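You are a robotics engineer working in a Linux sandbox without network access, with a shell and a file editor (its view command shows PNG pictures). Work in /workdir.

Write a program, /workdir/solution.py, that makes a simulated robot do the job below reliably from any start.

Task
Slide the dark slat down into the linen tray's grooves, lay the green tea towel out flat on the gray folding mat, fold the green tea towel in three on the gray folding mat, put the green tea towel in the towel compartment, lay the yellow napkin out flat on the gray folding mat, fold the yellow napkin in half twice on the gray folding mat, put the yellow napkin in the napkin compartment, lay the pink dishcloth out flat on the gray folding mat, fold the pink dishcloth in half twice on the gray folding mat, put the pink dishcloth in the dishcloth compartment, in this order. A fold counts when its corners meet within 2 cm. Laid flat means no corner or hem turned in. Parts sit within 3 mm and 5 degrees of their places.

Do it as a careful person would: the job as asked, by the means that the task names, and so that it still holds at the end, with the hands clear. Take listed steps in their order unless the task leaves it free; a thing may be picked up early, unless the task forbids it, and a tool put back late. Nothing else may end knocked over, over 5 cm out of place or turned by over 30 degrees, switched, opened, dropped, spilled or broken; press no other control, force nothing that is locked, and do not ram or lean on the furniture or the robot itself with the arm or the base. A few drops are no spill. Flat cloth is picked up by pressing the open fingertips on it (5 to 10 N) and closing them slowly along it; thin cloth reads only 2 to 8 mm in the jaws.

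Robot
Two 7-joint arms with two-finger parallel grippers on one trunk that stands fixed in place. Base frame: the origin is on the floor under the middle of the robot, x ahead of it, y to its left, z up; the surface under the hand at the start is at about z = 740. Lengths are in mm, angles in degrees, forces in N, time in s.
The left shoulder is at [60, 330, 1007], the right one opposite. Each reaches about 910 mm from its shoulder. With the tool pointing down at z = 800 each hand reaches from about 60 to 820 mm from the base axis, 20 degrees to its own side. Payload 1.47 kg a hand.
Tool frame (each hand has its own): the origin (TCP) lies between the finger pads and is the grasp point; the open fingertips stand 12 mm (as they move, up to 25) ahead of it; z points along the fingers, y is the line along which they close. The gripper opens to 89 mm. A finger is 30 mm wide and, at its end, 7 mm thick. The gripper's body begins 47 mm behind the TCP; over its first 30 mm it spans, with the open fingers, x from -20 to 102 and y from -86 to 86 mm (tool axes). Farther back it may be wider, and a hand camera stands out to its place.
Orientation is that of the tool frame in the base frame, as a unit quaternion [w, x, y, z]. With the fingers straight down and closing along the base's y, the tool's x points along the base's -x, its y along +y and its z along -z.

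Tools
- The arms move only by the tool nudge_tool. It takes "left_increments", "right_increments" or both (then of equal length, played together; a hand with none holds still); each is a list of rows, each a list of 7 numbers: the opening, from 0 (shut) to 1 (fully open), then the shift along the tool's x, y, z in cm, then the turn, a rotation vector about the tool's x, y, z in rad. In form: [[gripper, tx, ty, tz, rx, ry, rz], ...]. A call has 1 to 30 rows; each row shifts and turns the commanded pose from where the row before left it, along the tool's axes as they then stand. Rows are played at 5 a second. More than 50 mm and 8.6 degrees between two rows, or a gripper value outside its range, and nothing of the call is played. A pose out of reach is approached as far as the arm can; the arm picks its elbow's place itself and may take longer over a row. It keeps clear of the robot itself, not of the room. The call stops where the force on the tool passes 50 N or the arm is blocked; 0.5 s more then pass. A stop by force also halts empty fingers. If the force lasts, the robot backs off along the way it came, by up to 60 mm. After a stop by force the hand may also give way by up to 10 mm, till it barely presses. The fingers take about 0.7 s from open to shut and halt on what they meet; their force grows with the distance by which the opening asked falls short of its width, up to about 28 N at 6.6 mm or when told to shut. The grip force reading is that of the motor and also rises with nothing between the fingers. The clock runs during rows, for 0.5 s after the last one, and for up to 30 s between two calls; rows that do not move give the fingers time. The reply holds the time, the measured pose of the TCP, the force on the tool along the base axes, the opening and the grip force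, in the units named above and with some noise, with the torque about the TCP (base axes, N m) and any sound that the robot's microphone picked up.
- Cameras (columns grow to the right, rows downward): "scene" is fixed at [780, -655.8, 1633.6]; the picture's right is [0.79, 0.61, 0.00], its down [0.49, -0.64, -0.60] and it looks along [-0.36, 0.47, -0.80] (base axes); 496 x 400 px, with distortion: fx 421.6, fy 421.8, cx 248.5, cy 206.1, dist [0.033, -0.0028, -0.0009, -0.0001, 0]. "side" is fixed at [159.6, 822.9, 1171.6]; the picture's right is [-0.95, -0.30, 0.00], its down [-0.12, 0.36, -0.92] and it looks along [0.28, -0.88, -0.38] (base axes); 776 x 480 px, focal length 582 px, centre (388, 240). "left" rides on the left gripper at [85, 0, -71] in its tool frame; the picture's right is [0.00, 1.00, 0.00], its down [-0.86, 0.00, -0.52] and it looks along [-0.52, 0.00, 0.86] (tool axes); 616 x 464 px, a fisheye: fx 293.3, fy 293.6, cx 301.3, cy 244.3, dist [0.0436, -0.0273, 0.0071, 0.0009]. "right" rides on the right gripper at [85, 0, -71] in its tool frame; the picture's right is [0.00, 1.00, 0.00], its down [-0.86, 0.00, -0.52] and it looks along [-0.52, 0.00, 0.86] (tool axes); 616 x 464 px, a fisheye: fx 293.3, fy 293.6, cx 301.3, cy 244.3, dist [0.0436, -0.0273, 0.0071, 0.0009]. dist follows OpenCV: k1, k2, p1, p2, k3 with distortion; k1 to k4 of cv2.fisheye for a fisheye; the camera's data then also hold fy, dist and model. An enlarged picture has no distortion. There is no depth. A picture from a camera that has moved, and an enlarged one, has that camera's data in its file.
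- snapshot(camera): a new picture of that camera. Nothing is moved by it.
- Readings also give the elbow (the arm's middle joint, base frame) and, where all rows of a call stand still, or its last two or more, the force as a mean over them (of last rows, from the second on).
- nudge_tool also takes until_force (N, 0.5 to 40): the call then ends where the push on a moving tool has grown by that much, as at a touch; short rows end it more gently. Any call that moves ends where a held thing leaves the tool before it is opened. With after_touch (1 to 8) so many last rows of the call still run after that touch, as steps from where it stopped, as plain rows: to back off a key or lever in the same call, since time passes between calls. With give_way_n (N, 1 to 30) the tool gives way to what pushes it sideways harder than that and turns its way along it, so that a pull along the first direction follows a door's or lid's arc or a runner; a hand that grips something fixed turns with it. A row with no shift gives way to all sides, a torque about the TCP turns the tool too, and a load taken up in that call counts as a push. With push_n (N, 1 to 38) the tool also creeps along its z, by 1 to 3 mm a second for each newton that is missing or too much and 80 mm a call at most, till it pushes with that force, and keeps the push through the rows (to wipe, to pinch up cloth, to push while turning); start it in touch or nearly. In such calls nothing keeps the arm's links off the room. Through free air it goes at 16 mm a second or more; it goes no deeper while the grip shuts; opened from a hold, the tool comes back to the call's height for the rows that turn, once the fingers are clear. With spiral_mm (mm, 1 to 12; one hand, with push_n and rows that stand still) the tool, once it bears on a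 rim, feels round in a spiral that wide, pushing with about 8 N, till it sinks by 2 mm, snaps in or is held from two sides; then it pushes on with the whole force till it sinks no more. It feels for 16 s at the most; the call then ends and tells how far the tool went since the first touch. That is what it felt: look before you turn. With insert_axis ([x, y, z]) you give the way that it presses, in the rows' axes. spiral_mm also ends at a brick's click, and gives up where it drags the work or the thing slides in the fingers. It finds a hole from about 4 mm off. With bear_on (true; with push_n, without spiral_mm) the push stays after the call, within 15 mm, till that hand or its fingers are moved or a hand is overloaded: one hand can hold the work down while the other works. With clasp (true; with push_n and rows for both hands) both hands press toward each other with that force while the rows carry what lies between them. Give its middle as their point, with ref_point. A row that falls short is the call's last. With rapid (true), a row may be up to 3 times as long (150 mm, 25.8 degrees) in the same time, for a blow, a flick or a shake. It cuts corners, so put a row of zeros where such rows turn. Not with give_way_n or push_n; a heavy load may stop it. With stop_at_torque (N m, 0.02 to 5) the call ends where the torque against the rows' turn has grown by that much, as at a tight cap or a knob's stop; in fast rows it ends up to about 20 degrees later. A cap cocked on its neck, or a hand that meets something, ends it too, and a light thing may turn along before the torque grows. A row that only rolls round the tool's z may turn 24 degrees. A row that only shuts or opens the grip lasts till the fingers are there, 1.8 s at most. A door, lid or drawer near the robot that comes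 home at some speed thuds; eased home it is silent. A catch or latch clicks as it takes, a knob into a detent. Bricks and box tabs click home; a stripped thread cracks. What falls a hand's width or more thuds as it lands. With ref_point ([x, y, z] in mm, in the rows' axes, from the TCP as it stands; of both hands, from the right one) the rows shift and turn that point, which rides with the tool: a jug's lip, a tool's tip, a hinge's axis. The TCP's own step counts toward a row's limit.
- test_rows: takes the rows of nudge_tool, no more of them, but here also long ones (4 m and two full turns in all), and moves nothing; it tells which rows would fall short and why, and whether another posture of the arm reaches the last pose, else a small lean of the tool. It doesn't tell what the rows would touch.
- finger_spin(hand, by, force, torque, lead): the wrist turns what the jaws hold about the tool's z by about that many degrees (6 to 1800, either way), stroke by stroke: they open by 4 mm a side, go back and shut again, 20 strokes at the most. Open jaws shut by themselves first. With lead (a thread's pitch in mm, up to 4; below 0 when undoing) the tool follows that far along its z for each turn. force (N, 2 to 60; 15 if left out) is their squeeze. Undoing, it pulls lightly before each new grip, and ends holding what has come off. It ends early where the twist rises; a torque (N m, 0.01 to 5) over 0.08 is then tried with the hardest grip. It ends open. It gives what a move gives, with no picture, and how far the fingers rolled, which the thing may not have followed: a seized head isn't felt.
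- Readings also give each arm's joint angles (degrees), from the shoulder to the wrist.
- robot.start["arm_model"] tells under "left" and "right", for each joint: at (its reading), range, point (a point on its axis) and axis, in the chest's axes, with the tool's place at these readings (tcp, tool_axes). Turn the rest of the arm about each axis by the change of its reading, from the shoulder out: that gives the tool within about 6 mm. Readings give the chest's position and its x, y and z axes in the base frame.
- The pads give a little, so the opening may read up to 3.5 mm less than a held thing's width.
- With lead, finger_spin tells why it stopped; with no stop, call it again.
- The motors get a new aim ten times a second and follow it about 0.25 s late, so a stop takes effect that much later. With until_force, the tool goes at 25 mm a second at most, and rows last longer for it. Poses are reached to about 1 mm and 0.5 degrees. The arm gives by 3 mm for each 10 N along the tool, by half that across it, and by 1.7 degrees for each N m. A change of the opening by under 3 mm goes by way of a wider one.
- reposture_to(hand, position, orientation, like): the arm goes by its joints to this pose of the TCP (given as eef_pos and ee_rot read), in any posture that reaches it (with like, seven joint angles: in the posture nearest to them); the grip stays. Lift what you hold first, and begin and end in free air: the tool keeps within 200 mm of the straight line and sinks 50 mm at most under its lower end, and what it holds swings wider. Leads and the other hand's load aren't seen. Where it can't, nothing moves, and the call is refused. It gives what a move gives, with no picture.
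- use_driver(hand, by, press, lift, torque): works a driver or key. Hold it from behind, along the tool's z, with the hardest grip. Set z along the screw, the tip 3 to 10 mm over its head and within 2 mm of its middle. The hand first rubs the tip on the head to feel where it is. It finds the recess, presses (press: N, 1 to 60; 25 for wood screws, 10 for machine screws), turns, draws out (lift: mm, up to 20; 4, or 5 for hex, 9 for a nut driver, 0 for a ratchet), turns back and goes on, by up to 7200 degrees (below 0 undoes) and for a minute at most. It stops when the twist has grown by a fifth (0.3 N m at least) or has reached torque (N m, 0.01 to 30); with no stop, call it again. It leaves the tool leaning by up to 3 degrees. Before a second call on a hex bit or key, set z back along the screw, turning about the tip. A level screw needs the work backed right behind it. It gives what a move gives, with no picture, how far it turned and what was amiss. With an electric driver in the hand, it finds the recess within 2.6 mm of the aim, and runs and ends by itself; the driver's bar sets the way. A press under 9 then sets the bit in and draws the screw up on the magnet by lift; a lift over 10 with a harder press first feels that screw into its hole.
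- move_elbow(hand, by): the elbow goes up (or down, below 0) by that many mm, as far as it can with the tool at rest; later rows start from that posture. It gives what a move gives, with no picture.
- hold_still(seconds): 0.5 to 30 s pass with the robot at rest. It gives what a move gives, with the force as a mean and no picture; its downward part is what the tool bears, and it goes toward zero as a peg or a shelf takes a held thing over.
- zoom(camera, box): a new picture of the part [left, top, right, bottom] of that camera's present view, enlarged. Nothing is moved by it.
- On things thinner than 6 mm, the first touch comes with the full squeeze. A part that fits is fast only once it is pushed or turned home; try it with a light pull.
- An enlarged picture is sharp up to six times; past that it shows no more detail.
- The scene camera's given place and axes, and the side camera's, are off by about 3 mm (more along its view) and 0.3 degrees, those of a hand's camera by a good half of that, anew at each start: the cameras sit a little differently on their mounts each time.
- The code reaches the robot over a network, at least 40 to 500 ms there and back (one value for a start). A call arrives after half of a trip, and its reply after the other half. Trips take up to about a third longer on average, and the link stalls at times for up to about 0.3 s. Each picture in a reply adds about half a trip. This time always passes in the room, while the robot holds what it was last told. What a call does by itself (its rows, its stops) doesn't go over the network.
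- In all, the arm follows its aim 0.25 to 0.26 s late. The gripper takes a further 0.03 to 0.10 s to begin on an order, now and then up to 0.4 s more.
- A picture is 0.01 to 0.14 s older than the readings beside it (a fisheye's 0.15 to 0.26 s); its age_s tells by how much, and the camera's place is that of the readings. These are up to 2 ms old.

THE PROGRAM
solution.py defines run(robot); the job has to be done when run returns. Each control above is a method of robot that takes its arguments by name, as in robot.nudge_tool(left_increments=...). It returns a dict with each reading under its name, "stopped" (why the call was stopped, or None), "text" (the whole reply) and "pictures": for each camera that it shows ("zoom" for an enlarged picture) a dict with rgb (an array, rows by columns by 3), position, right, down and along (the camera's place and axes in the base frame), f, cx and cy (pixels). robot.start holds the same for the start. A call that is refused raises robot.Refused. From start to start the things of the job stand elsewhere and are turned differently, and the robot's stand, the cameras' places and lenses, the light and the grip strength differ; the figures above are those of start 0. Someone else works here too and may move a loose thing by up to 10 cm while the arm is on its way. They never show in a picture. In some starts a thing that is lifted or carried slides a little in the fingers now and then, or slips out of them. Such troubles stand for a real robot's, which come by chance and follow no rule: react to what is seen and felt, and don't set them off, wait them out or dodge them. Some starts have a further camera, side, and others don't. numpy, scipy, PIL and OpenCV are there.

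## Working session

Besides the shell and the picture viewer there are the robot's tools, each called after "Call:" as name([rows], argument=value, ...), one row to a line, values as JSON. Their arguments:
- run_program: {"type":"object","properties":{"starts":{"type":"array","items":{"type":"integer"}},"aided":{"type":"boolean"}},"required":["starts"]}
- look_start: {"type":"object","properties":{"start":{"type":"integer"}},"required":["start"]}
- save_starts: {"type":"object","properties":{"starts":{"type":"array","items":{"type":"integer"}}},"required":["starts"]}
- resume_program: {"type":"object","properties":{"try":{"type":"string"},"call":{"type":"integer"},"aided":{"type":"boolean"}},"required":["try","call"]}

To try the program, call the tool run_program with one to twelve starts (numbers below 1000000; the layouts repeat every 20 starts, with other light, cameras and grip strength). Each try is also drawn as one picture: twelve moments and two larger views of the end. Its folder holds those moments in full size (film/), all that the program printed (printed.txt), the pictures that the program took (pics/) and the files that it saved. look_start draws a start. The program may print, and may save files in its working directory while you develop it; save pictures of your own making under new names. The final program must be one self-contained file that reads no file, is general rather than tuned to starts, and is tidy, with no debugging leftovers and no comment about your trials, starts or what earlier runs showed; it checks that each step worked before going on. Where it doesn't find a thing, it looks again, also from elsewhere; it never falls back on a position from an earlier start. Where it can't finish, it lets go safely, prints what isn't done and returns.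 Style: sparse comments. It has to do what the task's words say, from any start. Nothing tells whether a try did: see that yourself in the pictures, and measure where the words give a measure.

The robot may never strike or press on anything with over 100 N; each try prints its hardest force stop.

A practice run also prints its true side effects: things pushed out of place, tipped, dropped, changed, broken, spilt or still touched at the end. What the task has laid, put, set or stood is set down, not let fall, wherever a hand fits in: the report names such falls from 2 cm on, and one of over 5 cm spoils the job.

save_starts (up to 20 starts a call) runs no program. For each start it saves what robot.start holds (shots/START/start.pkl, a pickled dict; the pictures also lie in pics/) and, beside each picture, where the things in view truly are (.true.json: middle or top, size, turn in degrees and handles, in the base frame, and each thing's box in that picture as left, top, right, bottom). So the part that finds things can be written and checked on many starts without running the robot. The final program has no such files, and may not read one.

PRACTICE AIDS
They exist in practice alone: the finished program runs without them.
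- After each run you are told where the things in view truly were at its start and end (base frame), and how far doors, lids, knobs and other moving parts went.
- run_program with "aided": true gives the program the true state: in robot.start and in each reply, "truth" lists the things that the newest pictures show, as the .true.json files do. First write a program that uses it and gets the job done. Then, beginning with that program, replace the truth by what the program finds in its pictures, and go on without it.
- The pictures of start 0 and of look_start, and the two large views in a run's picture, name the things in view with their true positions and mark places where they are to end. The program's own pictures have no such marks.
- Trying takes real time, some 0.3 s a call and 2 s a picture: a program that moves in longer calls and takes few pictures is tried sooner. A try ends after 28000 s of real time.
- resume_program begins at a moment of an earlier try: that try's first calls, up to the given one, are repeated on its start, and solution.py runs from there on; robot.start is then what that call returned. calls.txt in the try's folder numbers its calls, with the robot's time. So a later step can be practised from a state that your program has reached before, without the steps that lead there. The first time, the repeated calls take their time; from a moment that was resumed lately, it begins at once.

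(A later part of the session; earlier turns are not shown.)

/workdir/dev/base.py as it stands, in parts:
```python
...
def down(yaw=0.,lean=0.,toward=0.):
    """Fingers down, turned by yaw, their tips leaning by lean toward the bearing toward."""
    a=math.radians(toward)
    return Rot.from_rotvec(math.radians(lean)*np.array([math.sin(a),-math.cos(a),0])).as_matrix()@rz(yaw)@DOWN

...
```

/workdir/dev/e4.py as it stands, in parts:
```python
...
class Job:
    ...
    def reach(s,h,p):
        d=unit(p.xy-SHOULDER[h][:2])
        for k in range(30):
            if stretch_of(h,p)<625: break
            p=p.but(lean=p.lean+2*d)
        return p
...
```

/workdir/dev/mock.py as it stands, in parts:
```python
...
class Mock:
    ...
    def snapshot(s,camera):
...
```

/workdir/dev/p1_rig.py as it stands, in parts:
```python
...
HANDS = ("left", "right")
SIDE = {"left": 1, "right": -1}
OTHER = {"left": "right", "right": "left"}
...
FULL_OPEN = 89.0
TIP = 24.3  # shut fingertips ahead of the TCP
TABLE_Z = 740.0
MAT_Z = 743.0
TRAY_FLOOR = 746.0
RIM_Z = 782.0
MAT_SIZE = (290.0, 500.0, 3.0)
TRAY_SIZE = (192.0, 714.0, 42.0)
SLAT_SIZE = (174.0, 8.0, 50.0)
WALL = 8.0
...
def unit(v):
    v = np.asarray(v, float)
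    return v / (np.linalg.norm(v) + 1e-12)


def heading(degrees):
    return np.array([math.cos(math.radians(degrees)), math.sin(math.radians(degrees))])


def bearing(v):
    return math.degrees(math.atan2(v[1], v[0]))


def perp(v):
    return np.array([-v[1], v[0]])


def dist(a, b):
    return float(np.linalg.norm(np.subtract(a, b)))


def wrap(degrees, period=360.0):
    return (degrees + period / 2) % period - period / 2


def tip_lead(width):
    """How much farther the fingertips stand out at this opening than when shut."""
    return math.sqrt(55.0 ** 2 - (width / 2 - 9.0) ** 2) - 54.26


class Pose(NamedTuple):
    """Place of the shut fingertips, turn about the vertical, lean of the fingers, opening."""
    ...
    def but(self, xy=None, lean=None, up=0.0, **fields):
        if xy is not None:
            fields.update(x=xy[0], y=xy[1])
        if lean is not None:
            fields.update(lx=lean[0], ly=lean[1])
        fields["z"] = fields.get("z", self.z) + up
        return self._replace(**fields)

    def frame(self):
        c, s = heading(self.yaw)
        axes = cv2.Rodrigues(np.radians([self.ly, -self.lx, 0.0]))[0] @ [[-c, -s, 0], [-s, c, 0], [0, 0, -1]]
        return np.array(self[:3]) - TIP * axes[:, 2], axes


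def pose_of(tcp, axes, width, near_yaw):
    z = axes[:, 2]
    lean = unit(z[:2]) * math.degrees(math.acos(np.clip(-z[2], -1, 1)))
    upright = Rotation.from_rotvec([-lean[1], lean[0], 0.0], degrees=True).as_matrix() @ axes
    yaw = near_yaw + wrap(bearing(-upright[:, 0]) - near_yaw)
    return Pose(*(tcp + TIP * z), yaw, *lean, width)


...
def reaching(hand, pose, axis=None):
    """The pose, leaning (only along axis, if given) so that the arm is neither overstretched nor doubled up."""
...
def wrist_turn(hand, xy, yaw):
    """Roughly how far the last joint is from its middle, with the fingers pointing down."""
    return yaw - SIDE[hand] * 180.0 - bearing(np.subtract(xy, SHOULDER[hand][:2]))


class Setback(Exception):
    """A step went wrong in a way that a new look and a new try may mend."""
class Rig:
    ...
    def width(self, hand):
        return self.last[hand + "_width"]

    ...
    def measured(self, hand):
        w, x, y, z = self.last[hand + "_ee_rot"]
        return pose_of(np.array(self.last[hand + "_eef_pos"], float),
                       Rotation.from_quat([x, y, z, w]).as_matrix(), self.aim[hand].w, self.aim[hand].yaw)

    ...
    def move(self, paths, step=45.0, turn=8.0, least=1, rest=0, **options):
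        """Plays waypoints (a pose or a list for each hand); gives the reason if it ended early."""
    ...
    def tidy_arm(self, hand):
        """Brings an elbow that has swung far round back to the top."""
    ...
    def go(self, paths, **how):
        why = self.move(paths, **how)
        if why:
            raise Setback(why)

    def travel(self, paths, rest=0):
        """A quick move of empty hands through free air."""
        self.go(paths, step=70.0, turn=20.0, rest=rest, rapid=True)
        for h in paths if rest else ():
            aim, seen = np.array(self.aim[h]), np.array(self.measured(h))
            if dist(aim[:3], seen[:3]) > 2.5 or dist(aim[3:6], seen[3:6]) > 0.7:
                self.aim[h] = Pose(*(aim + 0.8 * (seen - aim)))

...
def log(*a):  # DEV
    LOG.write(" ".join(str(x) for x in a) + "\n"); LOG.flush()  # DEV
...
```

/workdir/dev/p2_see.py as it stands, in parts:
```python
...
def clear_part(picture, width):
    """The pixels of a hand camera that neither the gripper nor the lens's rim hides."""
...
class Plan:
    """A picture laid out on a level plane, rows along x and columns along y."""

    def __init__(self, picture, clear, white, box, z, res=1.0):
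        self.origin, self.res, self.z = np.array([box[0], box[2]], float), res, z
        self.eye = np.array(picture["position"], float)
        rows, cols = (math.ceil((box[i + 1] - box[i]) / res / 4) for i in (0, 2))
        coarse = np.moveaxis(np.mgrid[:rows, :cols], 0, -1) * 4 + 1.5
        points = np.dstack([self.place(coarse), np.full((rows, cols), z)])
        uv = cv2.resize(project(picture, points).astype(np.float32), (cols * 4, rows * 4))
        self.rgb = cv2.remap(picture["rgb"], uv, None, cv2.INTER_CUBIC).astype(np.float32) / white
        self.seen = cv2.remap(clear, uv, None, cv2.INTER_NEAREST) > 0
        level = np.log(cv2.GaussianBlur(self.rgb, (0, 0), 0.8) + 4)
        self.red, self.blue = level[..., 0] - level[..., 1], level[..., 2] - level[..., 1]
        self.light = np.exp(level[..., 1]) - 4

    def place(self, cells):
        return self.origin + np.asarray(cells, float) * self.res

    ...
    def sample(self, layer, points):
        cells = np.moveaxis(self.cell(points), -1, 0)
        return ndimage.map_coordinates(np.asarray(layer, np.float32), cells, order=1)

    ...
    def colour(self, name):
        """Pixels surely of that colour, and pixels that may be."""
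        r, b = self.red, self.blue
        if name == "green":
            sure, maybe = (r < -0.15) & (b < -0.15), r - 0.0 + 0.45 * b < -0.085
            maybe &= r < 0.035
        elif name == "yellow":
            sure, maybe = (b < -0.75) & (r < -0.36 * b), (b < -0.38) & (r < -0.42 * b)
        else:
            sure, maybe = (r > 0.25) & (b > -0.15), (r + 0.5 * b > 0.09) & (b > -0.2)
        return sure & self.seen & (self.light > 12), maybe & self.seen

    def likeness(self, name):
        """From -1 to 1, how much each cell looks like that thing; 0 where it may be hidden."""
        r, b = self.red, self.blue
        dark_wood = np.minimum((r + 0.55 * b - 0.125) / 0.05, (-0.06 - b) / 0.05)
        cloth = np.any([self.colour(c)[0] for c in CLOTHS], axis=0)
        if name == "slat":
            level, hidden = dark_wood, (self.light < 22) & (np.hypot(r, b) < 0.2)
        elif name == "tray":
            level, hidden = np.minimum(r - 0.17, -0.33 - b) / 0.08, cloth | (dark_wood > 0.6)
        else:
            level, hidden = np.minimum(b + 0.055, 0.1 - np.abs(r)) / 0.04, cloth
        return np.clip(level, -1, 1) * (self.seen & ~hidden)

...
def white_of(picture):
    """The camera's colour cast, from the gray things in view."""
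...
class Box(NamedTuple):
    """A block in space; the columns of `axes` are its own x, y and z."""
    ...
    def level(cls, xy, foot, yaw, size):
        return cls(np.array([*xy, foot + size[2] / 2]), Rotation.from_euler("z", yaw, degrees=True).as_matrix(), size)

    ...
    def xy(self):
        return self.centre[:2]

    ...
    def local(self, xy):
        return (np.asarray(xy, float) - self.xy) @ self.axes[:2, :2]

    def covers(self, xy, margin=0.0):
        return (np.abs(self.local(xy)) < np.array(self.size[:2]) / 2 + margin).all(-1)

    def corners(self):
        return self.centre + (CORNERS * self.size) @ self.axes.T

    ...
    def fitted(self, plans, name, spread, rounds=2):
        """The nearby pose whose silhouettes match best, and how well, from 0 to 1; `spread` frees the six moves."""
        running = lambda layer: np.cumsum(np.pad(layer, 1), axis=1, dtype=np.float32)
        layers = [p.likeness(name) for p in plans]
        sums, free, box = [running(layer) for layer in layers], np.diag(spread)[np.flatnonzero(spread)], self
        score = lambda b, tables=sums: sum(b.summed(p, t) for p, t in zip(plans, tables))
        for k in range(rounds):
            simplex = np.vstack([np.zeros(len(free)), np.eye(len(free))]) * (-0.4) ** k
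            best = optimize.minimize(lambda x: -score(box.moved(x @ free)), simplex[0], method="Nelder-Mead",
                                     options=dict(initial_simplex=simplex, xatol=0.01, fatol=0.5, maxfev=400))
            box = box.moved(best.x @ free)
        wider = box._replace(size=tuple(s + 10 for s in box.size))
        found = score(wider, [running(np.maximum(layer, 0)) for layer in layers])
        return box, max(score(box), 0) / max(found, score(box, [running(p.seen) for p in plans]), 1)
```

```bash
cd /workdir; python3 - <<'EOF'
s=open('dev/p2_see.py').read()
s=s.replace("dark_wood = np.minimum((r + 0.55 * b - 0.125) / 0.05, (-0.06 - b) / 0.05)","dark_wood = np.minimum(r + 0.55 * b - 0.105, -0.08 - b) / 0.04")
s=s.replace('''        found = score(wider, [running(np.maximum(layer, 0)) for layer in layers])
        return box, max(score(box), 0) / max(found, score(box, [running(p.seen) for p in plans]), 1)''','''        alike, seen = [running(layer > 0) for layer in layers], [running(layer != 0) for layer in layers]
        inside = score(box, alike)
        return box, inside / max(score(wider, alike) + score(box, seen) - inside, 0.3 * box.size[0] * box.size[1])''')
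s=s.replace('''    def __init__(self, picture, clear, white, box, z, res=1.0):
        self.origin, self.res, self.z = np.array([box[0], box[2]], float), res, z
        self.eye = np.array(picture["position"], float)
        rows, cols = (math.ceil((box[i + 1] - box[i]) / res / 4) for i in (0, 2))
''','''    def __init__(self, view, centre, size, z, res=1.0):
        picture, clear, white = view
        self.origin, self.res, self.z = np.subtract(centre[:2], np.divide(size, 2)), res, z
        self.eye = np.array(picture["position"], float)
        rows, cols = (math.ceil(side / res / 4) for side in size)
''')
s=s.replace("r - 0.0 + 0.45 * b","r + 0.45 * b")
open('dev/p2_see.py','w').write(s)
EOF
cat > dev/p4_bench.py <<'EOF'


def rectangle(points, foot, size):
    """A level block over a patch of points, with its long side along its y and its x away from the robot."""
    centre, sides, angle = cv2.minAreaRect(points.astype(np.float32))
    return Box.level(centre, foot, wrap(angle + 90 * (sides[0] > sides[1]), 180), size)


class Bench:
    """What the hand cameras have shown of the mat, the tray and the loose things."""
    GROOVE, DIVIDER = 169.0, -15.0  # along the tray from its middle, toward the end with the slat

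    def __init__(self, rig):
        self.rig, self.white = rig, {}
        self.mat = self.tray = None
        self.slat_end, self.napkin_inner = 1, True
        self.plans = []

    def view(self, hand):
        picture = self.rig.snapshot(hand)
        if hand not in self.white:
            self.white[hand] = white_of(picture)
        return picture, clear_part(picture, self.rig.aim[hand].w), self.white[hand]

    @staticmethod
    def above(hand, xy, z=1040.0):
        """The pose that puts the hand's camera over a place."""
        return reaching(hand, Pose(xy[0] - 70, xy[1], z, SIDE[hand] * 180, 12, 0, FULL_OPEN))

    def parked(self, hand, out=0.0):
        return Pose(400, SIDE[hand] * (330 + out) - 40, 980, SIDE[hand] * 180, w=self.rig.aim[hand].w)

    def overview(self, attempt=0):
        """Looks at the whole bench with both hands, from other places at each attempt."""
        x, y = ((590, 190), (520, 300), (640, 150))[attempt % 3]
        self.rig.travel({h: self.above(h, (x, SIDE[h] * y - 70)) for h in HANDS}, rest=1)
        views = [self.view(h) for h in HANDS]
        for h in HANDS:
            self.rig.tidy_arm(h)
        self.plans = [Plan(view, (550, -50), (620, 1200), 762, 2.0) for view in views]
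        return views

    def survey(self):
        for attempt in range(3):
            views = self.overview(attempt)
            self.tray, self.mat = self.locate("tray", TRAY_SIZE), self.locate("mat", MAT_SIZE)
            if self.tray and self.mat:
                break
        else:
            raise Setback("the tray or the mat is not in sight")
        nearest = lambda at: min(views, key=lambda view: dist(view[0]["position"], at))
        ends = {end: self.tray.at(y=end * self.GROOVE) for end in (1, -1)}
        self.slat_end = max(ends, key=lambda end: self.ribs(nearest(ends[end]), self.tray, end)[1])
        inner, outer = (self.lettering(nearest(box.centre), box) for box in self.compartments()[1:])
        self.napkin_inner = inner > outer
        log("SURVEY", self.tray.xy.round(1), round(self.tray.yaw, 1), self.mat.xy.round(1), round(self.mat.yaw, 1), self.slat_end, round(inner, 1), round(outer, 1))  # DEV

    def locate(self, name, size):
        patches = [patch for plan in self.plans for patch in plan.patches(name, 0.15 * size[0] * size[1])[:1]]
        for points in [np.vstack(patches), *patches] if patches else ():
            box, match = rectangle(points, TABLE_Z, size).fitted(self.plans, name, (8, 8, 0, 0, 0, 2), 3)
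            if match > 0.8:
                return box
        return None

    def recheck_tray(self, view):
        """Follows the tray if the view shows that it was moved."""
        plan = Plan(view, self.tray.centre, (420, 940), 762, 2.0)
        tray, match = self.tray.fitted([plan], "tray", (8, 8, 0, 0, 0, 1))
        log("TRAY", (tray.xy - self.tray.xy).round(1), round(tray.yaw, 1), round(match, 2))  # DEV
        if match > 0.85 and np.abs(tray.corners() - self.tray.corners()).max() > 9:
            self.tray = tray

    def ribs(self, view, tray, end):
        """How far along the tray the groove in its far wall is, by the bright tops of its ribs, and how clearly."""
        wall = TRAY_SIZE[0] / 2 - WALL
        plan = Plan(view, tray.at(wall, end * self.GROOVE), (80, 80), RIM_Z, 0.5)
        along = end * self.GROOVE + np.arange(-28, 28.1, 0.25)
        offset = np.abs(np.arange(-15, 15.1, 0.25))
        tops, sides = np.abs(offset - 8.3) < 1.9, (offset < 4.2) | (offset > 12.4)
        best = 0.0, end * self.GROOVE
        for inset in np.arange(0.5, 6, 0.5):
            strip = [[tray.at(wall - inset - k, y)[:2] for y in along] for k in (-1.5, 0, 1.5)]
            profile = np.log(plan.sample(plan.light, strip).mean(0) + 4)
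            answer = np.convolve(profile, tops / tops.sum() - sides / sides.sum(), "valid")
            best = max(best, (answer.max(), along[60 + answer.argmax()]))
        return best[::-1]

    @staticmethod
    def lettering(view, box):
        """The height of the label in a compartment; the shorter word has the taller letters."""
        plan = Plan(view, box.centre, (240, 240), TRAY_FLOOR)
        cells = [[box.at(x, y)[:2] for y in range(-55, 56)] for x in range(-55, 56)]
        strokes = np.abs(np.diff(np.log(plan.sample(plan.light, cells) + 4), axis=1)).mean(1)
        strokes = np.maximum(strokes - np.median(strokes), 0)
        return strokes[strokes > 0.25 * strokes.max()].sum() / (strokes.max() + 1e-9)

    def compartments(self):
        """The long compartment, then the small ones from the inner to the outer."""
        end = TRAY_SIZE[1] / 2 - WALL / 2
        walls = self.slat_end * np.array([-end, self.DIVIDER, self.GROOVE, end])
        return [Box.level(self.tray.at(y=(a + b) / 2)[:2], TRAY_FLOOR, self.tray.yaw,
                          (TRAY_SIZE[0] - 2 * WALL, abs(b - a) - WALL, RIM_Z - TRAY_FLOOR))
                for a, b in zip(walls, walls[1:])]

    def compartment(self, name):
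        return self.compartments()[0 if name == "green" else 1 if (name == "yellow") == self.napkin_inner else 2]

    def floor(self, xy):
        if self.tray.covers(xy, -WALL):
            return TRAY_FLOOR
        return MAT_Z if self.mat.covers(xy, 10) else TABLE_Z

    def overlap(self, pose):
        """How far the lowered fingers of a hand that is outside the tray reach over its near wall."""
        x, y = self.tray.local(pose.xy)
        if abs(y) > TRAY_SIZE[1] / 2 + 25 or self.tray.covers(pose.xy, -WALL):
            return -1.0
        ridge = np.abs(heading(pose.yaw - self.tray.yaw))
        behind = -40 * np.tan(np.radians(pose.lean)) @ heading(self.tray.yaw)
        return x + max(behind, 0) + ridge @ [15, pose.w / 2 + 12] + TRAY_SIZE[0] / 2 + 5

    def off_tray(self, poses):
        return {h: p.but(xy=p.xy - heading(self.tray.yaw) * max(self.overlap(p), 0)) for h, p in poses.items()}
EOF
cat > dev/p5_slat.py <<'EOF'


def framed(hand, tcp, axes, width):
    """The pose of that tool frame, with the wrist as near to its middle as it can be."""
    return pose_of(tcp, axes, width, -wrist_turn(hand, tcp[:2], 0.0))


def aimed(hand, tips, fingers, closing, width):
    """The pose with the fingers and their closing along those lines, whichever way round turns the wrist less."""
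    poses = [framed(hand, tips - TIP * fingers, np.column_stack([np.cross(y, fingers), y, fingers]), width)
             for y in (closing, -closing)]
    return min(poses, key=lambda p: abs(wrist_turn(hand, p.xy, p.yaw)))


def carrying(hand, pose, held, goal):
    """The pose that brings a block, held as it is at this pose, to the goal."""
    tcp, axes = pose.frame()
    turn = goal.axes @ held.axes.T
    return framed(hand, goal.centre + turn @ (tcp - held.centre), turn @ axes, pose.w)


def backed(pose, by, **fields):
    """The pose drawn back along its fingers."""
    return Pose(*(np.array(pose[:3]) - by * pose.frame()[1][:, 2]), *pose[3:]).but(**fields)


class Slat:
    """Takes the slat from wherever it is and slides it down into the tray's grooves."""
    HALF, TILT = SLAT_SIZE[0] / 2, 4.0
    ENTRY = RIM_Z - TRAY_FLOOR

    def __init__(self, bench):
        self.bench, self.rig = bench, bench.rig

    def seat(self, tray=None, along=None):
        tray = tray or self.bench.tray
        along = self.bench.slat_end * Bench.GROOVE if along is None else along
        return Box(tray.at(y=along, z=TRAY_FLOOR - TABLE_Z + (SLAT_SIZE[2] - TRAY_SIZE[2]) / 2), tray.axes, SLAT_SIZE)

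    def install(self):
        for attempt in range(7):
            try:
                if attempt:
                    self.bench.overview(attempt - 1)
                slat, hand = self.find()
                if not self.in_grooves(slat):
                    hand, held = self.take(hand, slat)
                    self.insert(hand, held)
                if self.settled(hand):
                    return True
            except Setback as e:
                log("SETBACK slat", e)  # DEV
                self.let_go()
        return False

    def let_go(self):
        """Opens the hands, after lowering the slat to the mat if one of them still has it."""
        for h in HANDS:
            if self.rig.aim[h].w < 1 and self.rig.width(h) > 4:
                low = Pose(*self.bench.mat.xy, MAT_Z + 5, SIDE[h] * 180)
                self.rig.move({h: [backed(self.rig.aim[h], 60), low.but(up=90)], OTHER[h]: self.bench.parked(OTHER[h])})
                self.rig.move({h: low}, step=5, until_force=4)
            p = self.rig.aim[h].but(w=min(self.rig.width(h) + 25, FULL_OPEN))
            self.rig.move({h: [p, p, backed(p, 70)]})

    def find(self):
        """The slat's pose, from a view on each side of it, and the hand that looked."""
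        seen = [p for plan in self.bench.plans for p in plan.patches("slat", 600)
                if 110 < np.linalg.norm(np.ptp(p, axis=0)) < 260 and self.bench.mat.local(p.mean(0))[0] > -150]
        for patch in sorted(seen, key=lambda p: abs(np.linalg.norm(np.ptp(p, axis=0)) - 190))[:3]:
            centre = patch.mean(0)
            along = np.linalg.svd(patch - centre, full_matrices=False)[2][0]
            hand = "left" if centre[1] > 60 else "right"
            plans = []
            for side in (1, -1):
                self.rig.travel({hand: self.bench.above(hand, centre + side * 105 * perp(along) + [30, 0], 930),
                                 OTHER[hand]: self.bench.parked(OTHER[hand], 60)}, rest=1)
                plans.append(Plan(self.bench.view(hand), centre, (360, 360), 765))
            parts = [min(found, key=lambda p: dist(p.mean(0), centre))
                     for found in (plan.patches("slat", 900) for plan in plans) if found]
            if len(parts) < 2:
                continue
            rough = Box.level(np.mean([p.mean(0) for p in parts], axis=0), 745, bearing(along), SLAT_SIZE)
            tries = [rough.moved((0, 0, -0.2 * abs(roll), roll, 0, 0)).fitted(plans, "slat", (8, 8, 10, 15, 8, 6), 1)
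                     for roll in (0, 45, -45, 90)]
            slat, match = max(tries, key=lambda t: t[1])[0].fitted(plans, "slat", (3, 3, 4, 6, 3, 2))
            log("FIND", slat.centre.round(1), round(slat.yaw, 1), slat.axes[2].round(2), round(match, 2), [round(t[1], 2) for t in tries])  # DEV
            if match > 0.65:
                if abs(slat.axes[2, 2]) > 0.985:
                    slat = Box.level(slat.xy, slat.centre[2] - SLAT_SIZE[2] / 2, slat.yaw, SLAT_SIZE)
                return slat, hand
        raise Setback("the slat is not in sight")

    def in_grooves(self, slat):
        offset = self.seat().axes.T @ (slat.centre - self.seat().centre)
        return (np.abs(offset) < (7, 7, 20)).all() and abs(slat.axes[:, 1] @ self.seat().axes[:, 1]) > 0.995

    def edge_grip(self, hand, slat, depth):
        """The grip on the middle of the upper edge, leaning so that the grooves are in easy reach."""
        up = slat.axes[:, 2] * np.sign(slat.axes[2, 2])
        grip = aimed(hand, slat.centre + up * (SLAT_SIZE[2] / 2 - depth), -up, slat.axes[:, 1], 30.0)
        along = grip.frame()[1][:, 0]
        lean = math.radians(12)
        grip = aimed(hand, np.array(grip[:3]), along * math.sin(lean) - up * math.cos(lean), slat.axes[:, 1], 30.0)
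        return grip, Box(slat.centre, np.column_stack([along, np.cross(up, along), up]), SLAT_SIZE)

    def take(self, hand, slat):
        """Grips the slat by its upper edge; gives the hand that has it and its pose there."""
        rig = self.rig
        if abs(slat.axes[2, 1]) > abs(slat.axes[2, 2]):
            return self.hand_over(hand, slat)
        for _ in range(3):
            grip, held = self.edge_grip(hand, slat, 32 if slat.axes[2, 2] > 0.99 else 20)
            rig.travel({hand: backed(grip, 85)}, rest=1)
            rig.tidy_arm(hand)
            again, match = slat.fitted([Plan(self.bench.view(hand), slat.centre, (300, 300), 780)], "slat", (3, 3, 0, 0, 0, 1))
            log("HOVER", (again.xy - slat.xy).round(1), round(match, 2))  # DEV
            if match < 0.45:
                raise Setback("the slat was moved")
            if abs((again.centre - slat.centre) @ slat.axes[:, 1]) < 6:
                break
            slat = again
        rig.go({hand: backed(grip, 42)})
        rig.go({hand: grip}, step=5, until_force=6)
        self.close(hand, SLAT_SIZE[1])
        grip = rig.aim[hand]
        rig.go({hand: [grip.but(up=18), grip.but(up=RIM_Z + 22 - slat.corners()[:, 2].min())]}, step=[9, 30])
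        return hand, held._replace(centre=held.centre + [0, 0, rig.aim[hand].z - grip.z])

    def close(self, hand, width):
        self.rig.go({hand: self.rig.aim[hand].but(w=0)}, rest=1)
        log("GRIP", self.rig.width(hand), self.rig.force(hand))  # DEV
        if not width - 4 < self.rig.width(hand) < width + 2:
            self.rig.go({hand: self.rig.aim[hand].but(w=min(self.rig.width(hand) + 20, FULL_OPEN))})
            raise Setback("the fingers missed the slat")

    def hand_over(self, giver, slat):
        """Lifts a lying slat by its two edges and passes it to the other hand."""
        rig, taker = self.rig, OTHER[giver]
        up = slat.axes[:, 1] * np.sign(slat.axes[2, 1])
        along = aimed(giver, slat.centre, -up, slat.axes[:, 2], 0.0).frame()[1][:, 0]
        ends = [slat.centre + along * side * 48 for side in (1, -1)]
        grips = [aimed(giver, end - up * 10, -up, slat.axes[:, 2], 68.0) for end in ends]
        grip = min(grips, key=lambda g: max(self.bench.overlap(g), 0) - 0.3 * g.z - (g is grips[0]))
        rig.travel({giver: backed(grip, 90)}, rest=1)
        rig.tidy_arm(giver)
        rig.go({giver: backed(grip, 26)})
        if rig.move({giver: grip}, step=3, until_force=4):
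            rig.go({giver: backed(rig.measured(giver), tip_lead(50) - tip_lead(68) + 0.5)})
        self.close(giver, SLAT_SIZE[2])
        grip = rig.aim[giver]
        across = np.cross(up, along) * SIDE[taker]
        held = Box(slat.centre, np.column_stack([along, np.cross(across, along), across]), SLAT_SIZE)
        shown = Box.level(self.bench.mat.xy, 830, 0, SLAT_SIZE).moved((0, 0, 0, -45 * SIDE[taker], 0, 0))
        take, shown = self.edge_grip(taker, shown, 30)
        rig.go({giver: [backed(grip, 20), backed(grip, 80)]}, step=[10, 30])
        rig.go({giver: carrying(giver, grip, held, shown), taker: backed(take, 110, w=40)}, step=40)
        rig.go({taker: backed(take, 40, w=40)})
        rig.go({taker: take.but(w=40)}, step=5, until_force=6)
        self.close(taker, SLAT_SIZE[1])
        p = rig.aim[giver].but(w=72)
        rig.go({giver: [p, backed(p, 2), backed(p, 110)]})
        rig.travel({giver: self.bench.parked(giver)})
        return taker, shown

    def side_pose(self, hand):
        """Where a hand's camera looks at the slat's face in the grooves."""
        out = SIDE[hand] * self.bench.tray.axes[:2, 1]
        return Pose(*self.seat().at(-12, SIDE[hand] * 160)[:2], 850, self.bench.tray.yaw + SIDE[hand] * 90,
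                    *(-50 * out), FULL_OPEN)

    def from_side(self, hand, lift):
        """The slat's offset along itself, its height over its seat and its tilt, against the tray in one picture."""
        plan = Plan(self.bench.view(hand), self.seat().centre, (360, 640), 790)
        tray, _ = self.bench.tray.fitted([plan], "tray", (3, 3, 3, 0, 0, 1))
        seat = self.seat(tray)
        slat, match = seat.moved((0, 0, lift, 0, 0, 0)).fitted([plan], "slat", (5, 0, 5, 0, 3, 0), 3)
        shift, _, height = seat.axes.T @ (slat.centre - seat.centre)
        log("SIDE %.1f %.1f tilt %.1f match %.2f" % (shift, height, -math.degrees(math.asin(slat.axes[2, 0])), match), (tray.centre - self.bench.tray.centre).round(1))  # DEV
        return shift, height, -math.degrees(math.asin(slat.axes[2, 0])), match

    def line_up(self, hand, grip, held):
        """Brings the slat over the grooves; gives the seat and the slat's pose in the hand as the cameras show them."""
        rig, bench, other = self.rig, self.bench, OTHER[hand]
        for _ in range(3):
            beside = self.seat().moved((-50, SIDE[hand] * 45, self.ENTRY + 20, 0, 0, 0))
            rig.go({hand: carrying(hand, grip, held, beside), other: backed(self.side_pose(other), 50)}, step=40, rest=1)
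            view = bench.view(hand)
            tray, match = bench.tray.fitted([Plan(view, beside.centre, (460, 800), 775, 1.5)], "tray", (6, 6, 0, 0, 0, 1))
            moved = np.abs(tray.corners() - bench.tray.corners()).max() > 12
            log("FRONT", (tray.xy - bench.tray.xy).round(1), round(tray.yaw, 2), round(match, 2))  # DEV
            if not moved:
                break
            bench.tray = tray
        along, clearness = bench.ribs(view, tray, bench.slat_end)
        there = Box(beside.centre + rig.measured(hand).frame()[0] - rig.aim[hand].frame()[0], beside.axes, SLAT_SIZE)
        shown, match = there.fitted([Plan(view, beside.centre, (260, 80), 840, 0.5)], "slat", (3, 2, 3, 0, 0, 0))
        aside = (shown.centre - there.centre) @ there.axes[:, 1] if match > 0.5 else 0.0
        log("RIBS %.1f %.2f aside %.1f %.2f" % (along, clearness, aside, match), "y", round(tray.at(y=along - aside)[1], 1))  # DEV
        seat = self.seat(tray, along - aside)
        over = seat.moved((0, 0, self.ENTRY + 15, 0, 0, 0))
        rig.go({hand: carrying(hand, grip, held, over), other: self.side_pose(other)}, step=30, rest=2)
        shift, height, tilt, match = self.from_side(other, self.ENTRY + 15)
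        if match < 0.5:
            raise Setback("the slat is not where the fingers should have it")
        error = seat.axes.T @ np.subtract(rig.measured(hand)[:3], rig.aim[hand][:3])
        return seat, rig.aim[hand], seat.moved((shift - error[0], 0, height - error[2], 0, tilt, 0))

    def insert(self, hand, held):
        """Dips the far end into its groove, moves it to the wall, levels the slat and pushes it down."""
        rig = self.rig
        grip = rig.aim[hand]
        for aside in (0.0, 0.0, 1.5, -1.5, 3.0, -3.0):
            seat, grip, held = self.line_up(hand, grip, held)

            def at(shift, depth, tilt=0.0):
                slat = seat.moved((0, 0, 0, 0, tilt, 0))
                corner = seat.at(self.HALF + shift, aside, self.ENTRY - depth - SLAT_SIZE[2] / 2)
                slat = slat._replace(centre=slat.centre + corner - slat.at(self.HALF, 0, -SLAT_SIZE[2] / 2))
                return carrying(hand, grip, held, slat)

            rig.go({hand: at(-2, -4, self.TILT)}, step=8)
            if not self.feel(hand, at(-2, 6.5, self.TILT), 2.0, 3.0):
                self.feel(hand, at(4.5, 6.5, self.TILT), 1.0, 2.0)
                shift = np.subtract(rig.measured(hand)[:3], at(0, 6.5, self.TILT)[:3]) @ seat.axes[:, 0] - 0.6
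                log("WALL %.1f" % shift)  # DEV
                rig.go({hand: at(shift, 6.5, 2.6)})
                if not self.feel(hand, [at(shift, 6.5), at(shift, 12)], 1.5, 4.0, turn=0.5) \
                        and self.push_home(hand, at(shift, self.ENTRY)):
                    p = rig.aim[hand].but(w=28)
                    return rig.go({hand: [p, p.but(up=2), p.but(up=80)]})
            log("BLOCKED", np.round(rig.measured(hand)[:3], 1), rig.force(hand), rig.last[hand + "_moment"])  # DEV
            rig.go({hand: rig.aim[hand].but(z=grip.z)}, step=10)
        raise Setback("the slat does not enter the grooves")

    def feel(self, hand, path, step, force, turn=8.0):
        """A slow move with the slat; tells whether it met something."""
        why = self.rig.move({hand: path}, step=step, turn=turn, until_force=force)
        if self.rig.width(hand) < 3:
            raise Setback("the slat slipped out")
        return bool(why)

    def push_home(self, hand, home):
        for force in (7, 10, 14):
            self.feel(hand, home.but(up=-3), 4.0, force)
            log("HOME %.1f" % (self.rig.measured(hand).z - home.z), self.rig.force(hand))  # DEV
            if self.rig.measured(hand).z < home.z + 3.5:
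                return True
            home = home.but(xy=home.xy + 0.7 * unit(self.rig.force(hand)[:2]))
        return self.rig.measured(hand).z < home.z + 8

    def settled(self, hand):
        """Checks from the side that the slat is down, and presses on its top if it is not."""
        rig, other = self.rig, OTHER[hand]
        top = Pose(*self.seat().xy, TRAY_FLOOR + SLAT_SIZE[2], self.bench.tray.yaw + SIDE[hand] * 180, 8, 0)
        for _ in range(3):
            rig.travel({hand: top.but(up=75), other: self.side_pose(other)}, rest=1)
            shift, height, tilt, match = self.from_side(other, 0.0)
            if match < 0.6 or abs(shift) > 6 or height < 4 and abs(tilt) < 1.5:
                break
            rig.go({hand: top.but(up=height + 14)})
            rig.move({hand: top.but(up=-2)}, step=3, until_force=10)
        rig.travel({hand: top.but(up=160), other: backed(self.side_pose(other), 150)})
        return match >= 0.6 and abs(shift) <= 6 and height < 4 and abs(tilt) < 1.5
EOF
cat dev/mock.py dev/t.py
```

```text
"""Kinematic stand-in for the robot: catches program errors before a real try."""
import pickle,json,numpy as np,cv2,math
from scipy.spatial.transform import Rotation as R
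COL={'green':(70,120,60),'yellow':(200,160,45),'pink':(205,120,135)}
class Refused(Exception): pass
class Mock:
    Refused=Refused
    def __init__(s,start,script):
        s.start=pickle.load(open(f'/workdir/shots/{start}/start.pkl','rb'))
        s.start['truth']=json.load(open(f'/workdir/shots/{start}/pics/000_scene.true.json'))['things']
        s.p={};s.r={};s.w={};s.t=0;s.script=list(script);s.k=0
        for h in('left','right'):
            s.p[h]=np.array(s.start[h+'_eef_pos'],float);w,x,y,z=s.start[h+'_ee_rot'];s.r[h]=R.from_quat([x,y,z,w]).as_matrix();s.w[h]=89
        s.rays={}
    def reply(s,stopped=None):
        o={'time_s':s.t,'stopped':stopped,'text':'x','pictures':{}}
        for h in s.p:
            x,y,z,w=R.from_matrix(s.r[h]).as_quat();o[h+'_eef_pos']=s.p[h].tolist();o[h+'_ee_rot']=[w,x,y,z];o[h+'_width']=max(s.w[h],4.)
            o[h+'_force']=[0,0,6 if s.p[h][2]<778 else 0];o[h+'_joint angles']=[0]*7;o[h+'_grip_force']=10;o[h+'_moment']=[0,0,0]
        return o
    def nudge_tool(s,left_increments=None,right_increments=None,rapid=False,until_force=None,**k):
        n=0
        for h,rows in(('left',left_increments),('right',right_increments)):
            if not rows: continue
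            assert 1<=len(rows)<=30; assert n in(0,len(rows)); n=len(rows)
            was=s.w[h]
            for r in rows[:2] if until_force else rows:
                m=3 if rapid else 1
                assert np.isfinite(r).all() and np.linalg.norm(r[1:4])<=5*m and np.linalg.norm(r[4:])<=math.radians(8.6*m) and 0<=r[0]<=1,r
                s.p[h]=s.p[h]+s.r[h]@np.array(r[1:4])*10;s.r[h]=s.r[h]@R.from_rotvec(r[4:]).as_matrix();s.w[h]=r[0]*89
                if was<1 and s.w[h]>5 and s.p[h][2]<800 and (s.t>30): s.opened=True
                was=s.w[h]
        s.t+=n*.2+.6
        return s.reply("force row's line" if until_force else None)
    def hold_still(s,seconds): s.t+=seconds; return s.reply()
    def zoom(s,camera,box): return {'pictures':{}}
    def snapshot(s,camera):
        if getattr(s,'opened',0): s.k=min(s.k+1,len(s.script)-1); s.opened=False
        pic=dict(s.start['pictures'][camera])
        if camera in s.p:
            A=s.r[camera];pic['position']=s.p[camera]+A@[85,0,-71];pic['right']=A@[0,1,0];pic['down']=A@[-.855,0,-.518];pic['along']=A@[-.518,0,.855]
            if camera not in s.rays:
                v,u=np.mgrid[:464,:616];a=(u-pic['cx'])/pic['f'];b=(v-pic['cy'])/pic['fy'];td=np.hypot(a,b)+1e-9;t=td.copy()
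                for i in range(8): t=td/(1+sum(k*t**(2*j+2) for j,k in enumerate(pic['dist'])))
                s.rays[camera]=np.dstack([a/td*np.sin(t),b/td*np.sin(t),np.cos(t)])
            d=s.rays[camera]@np.array([pic['right'],pic['down'],pic['along']]);q=pic['position']+d*((745-pic['position'][2])/np.minimum(d[...,2],-1e-3))[...,None]
            tex=np.full((1000,1400,3),90,np.uint8)
            for name,poly in s.script[s.k]: cv2.fillPoly(tex,[np.int32(np.array(poly)[:,::-1]+[700,0])],COL[name])
            pic['rgb']=cv2.remap(tex,np.float32(q[...,1]+700),np.float32(q[...,0]),cv2.INTER_LINEAR,borderValue=(90,90,90))
        return {'pictures':{camera:pic},'truth':s.start['truth']}
def rect(c,a,b,deg=0):
    t=math.radians(deg);M=np.array([[math.cos(t),-math.sin(t)],[math.sin(t),math.cos(t)]])
    return np.array(c)+np.array([[-a,-b],[a,-b],[a,b],[-a,b]])/2@M.T
import sys,os; sys.path.insert(0,'/workdir/dev'); os.makedirs('/tmp/mk',exist_ok=True); os.chdir('/tmp/mk')
from mock import *
src=open('/workdir/solution.py').read()
for idx in range(12):
    name='GYKGYKGYKYYK'[idx]; n={'G':'green','Y':'yellow','K':'pink'}[name]
    heap={'G':rect((374,-418),110,170,10),'Y':rect((387,293),120,170,30),'K':rect((540,346),80,170,0)}[name]
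    cone=[[390,-250],[310,0],[480,120],[500,-40]] if idx%2 else rect((400,-70),240,200,25*idx)
    seq=[heap,cone]+([rect((400,-70),250,420,2),rect((400,-70),270,420,2),rect((400,-70),270,420,2),rect((400,-210),270,140),rect((652,-314),140,270)] if name=='G' else [rect((400,-70),260,235,3),rect((400,-70),260,260,3),rect((400,-70),260,260,3),rect((400,-70),130,260,0 if idx in (4,5,7,11) else 90),rect((400,-70),130,130),rect((652,-53 if name=='Y' else 131),130,130)])
    g={}; exec(src,g); m=Mock(idx,[[(n,p)] for p in seq])
    old=g['Rig'].rows
    def rows(chain,old=old):
        return old(chain)
    oplan=g['Rig'].plan
    def plan(self,*a):
        c=oplan(self,*a)
        for h,ps in c.items():
            j=max(abs(g['wrist_turn'](h,p.xy,p.yaw)) for p in ps[1:]); st=max(g['stretch_of'](h,p) for p in ps[1:])
            if j>155 or st>642: print('  LIMIT',idx,h,round(j),round(st),np.round(ps[-1]))
        return c
    g['Rig'].plan=plan
    g['run'](m); print(idx,n,round(m.t),m.k)
```

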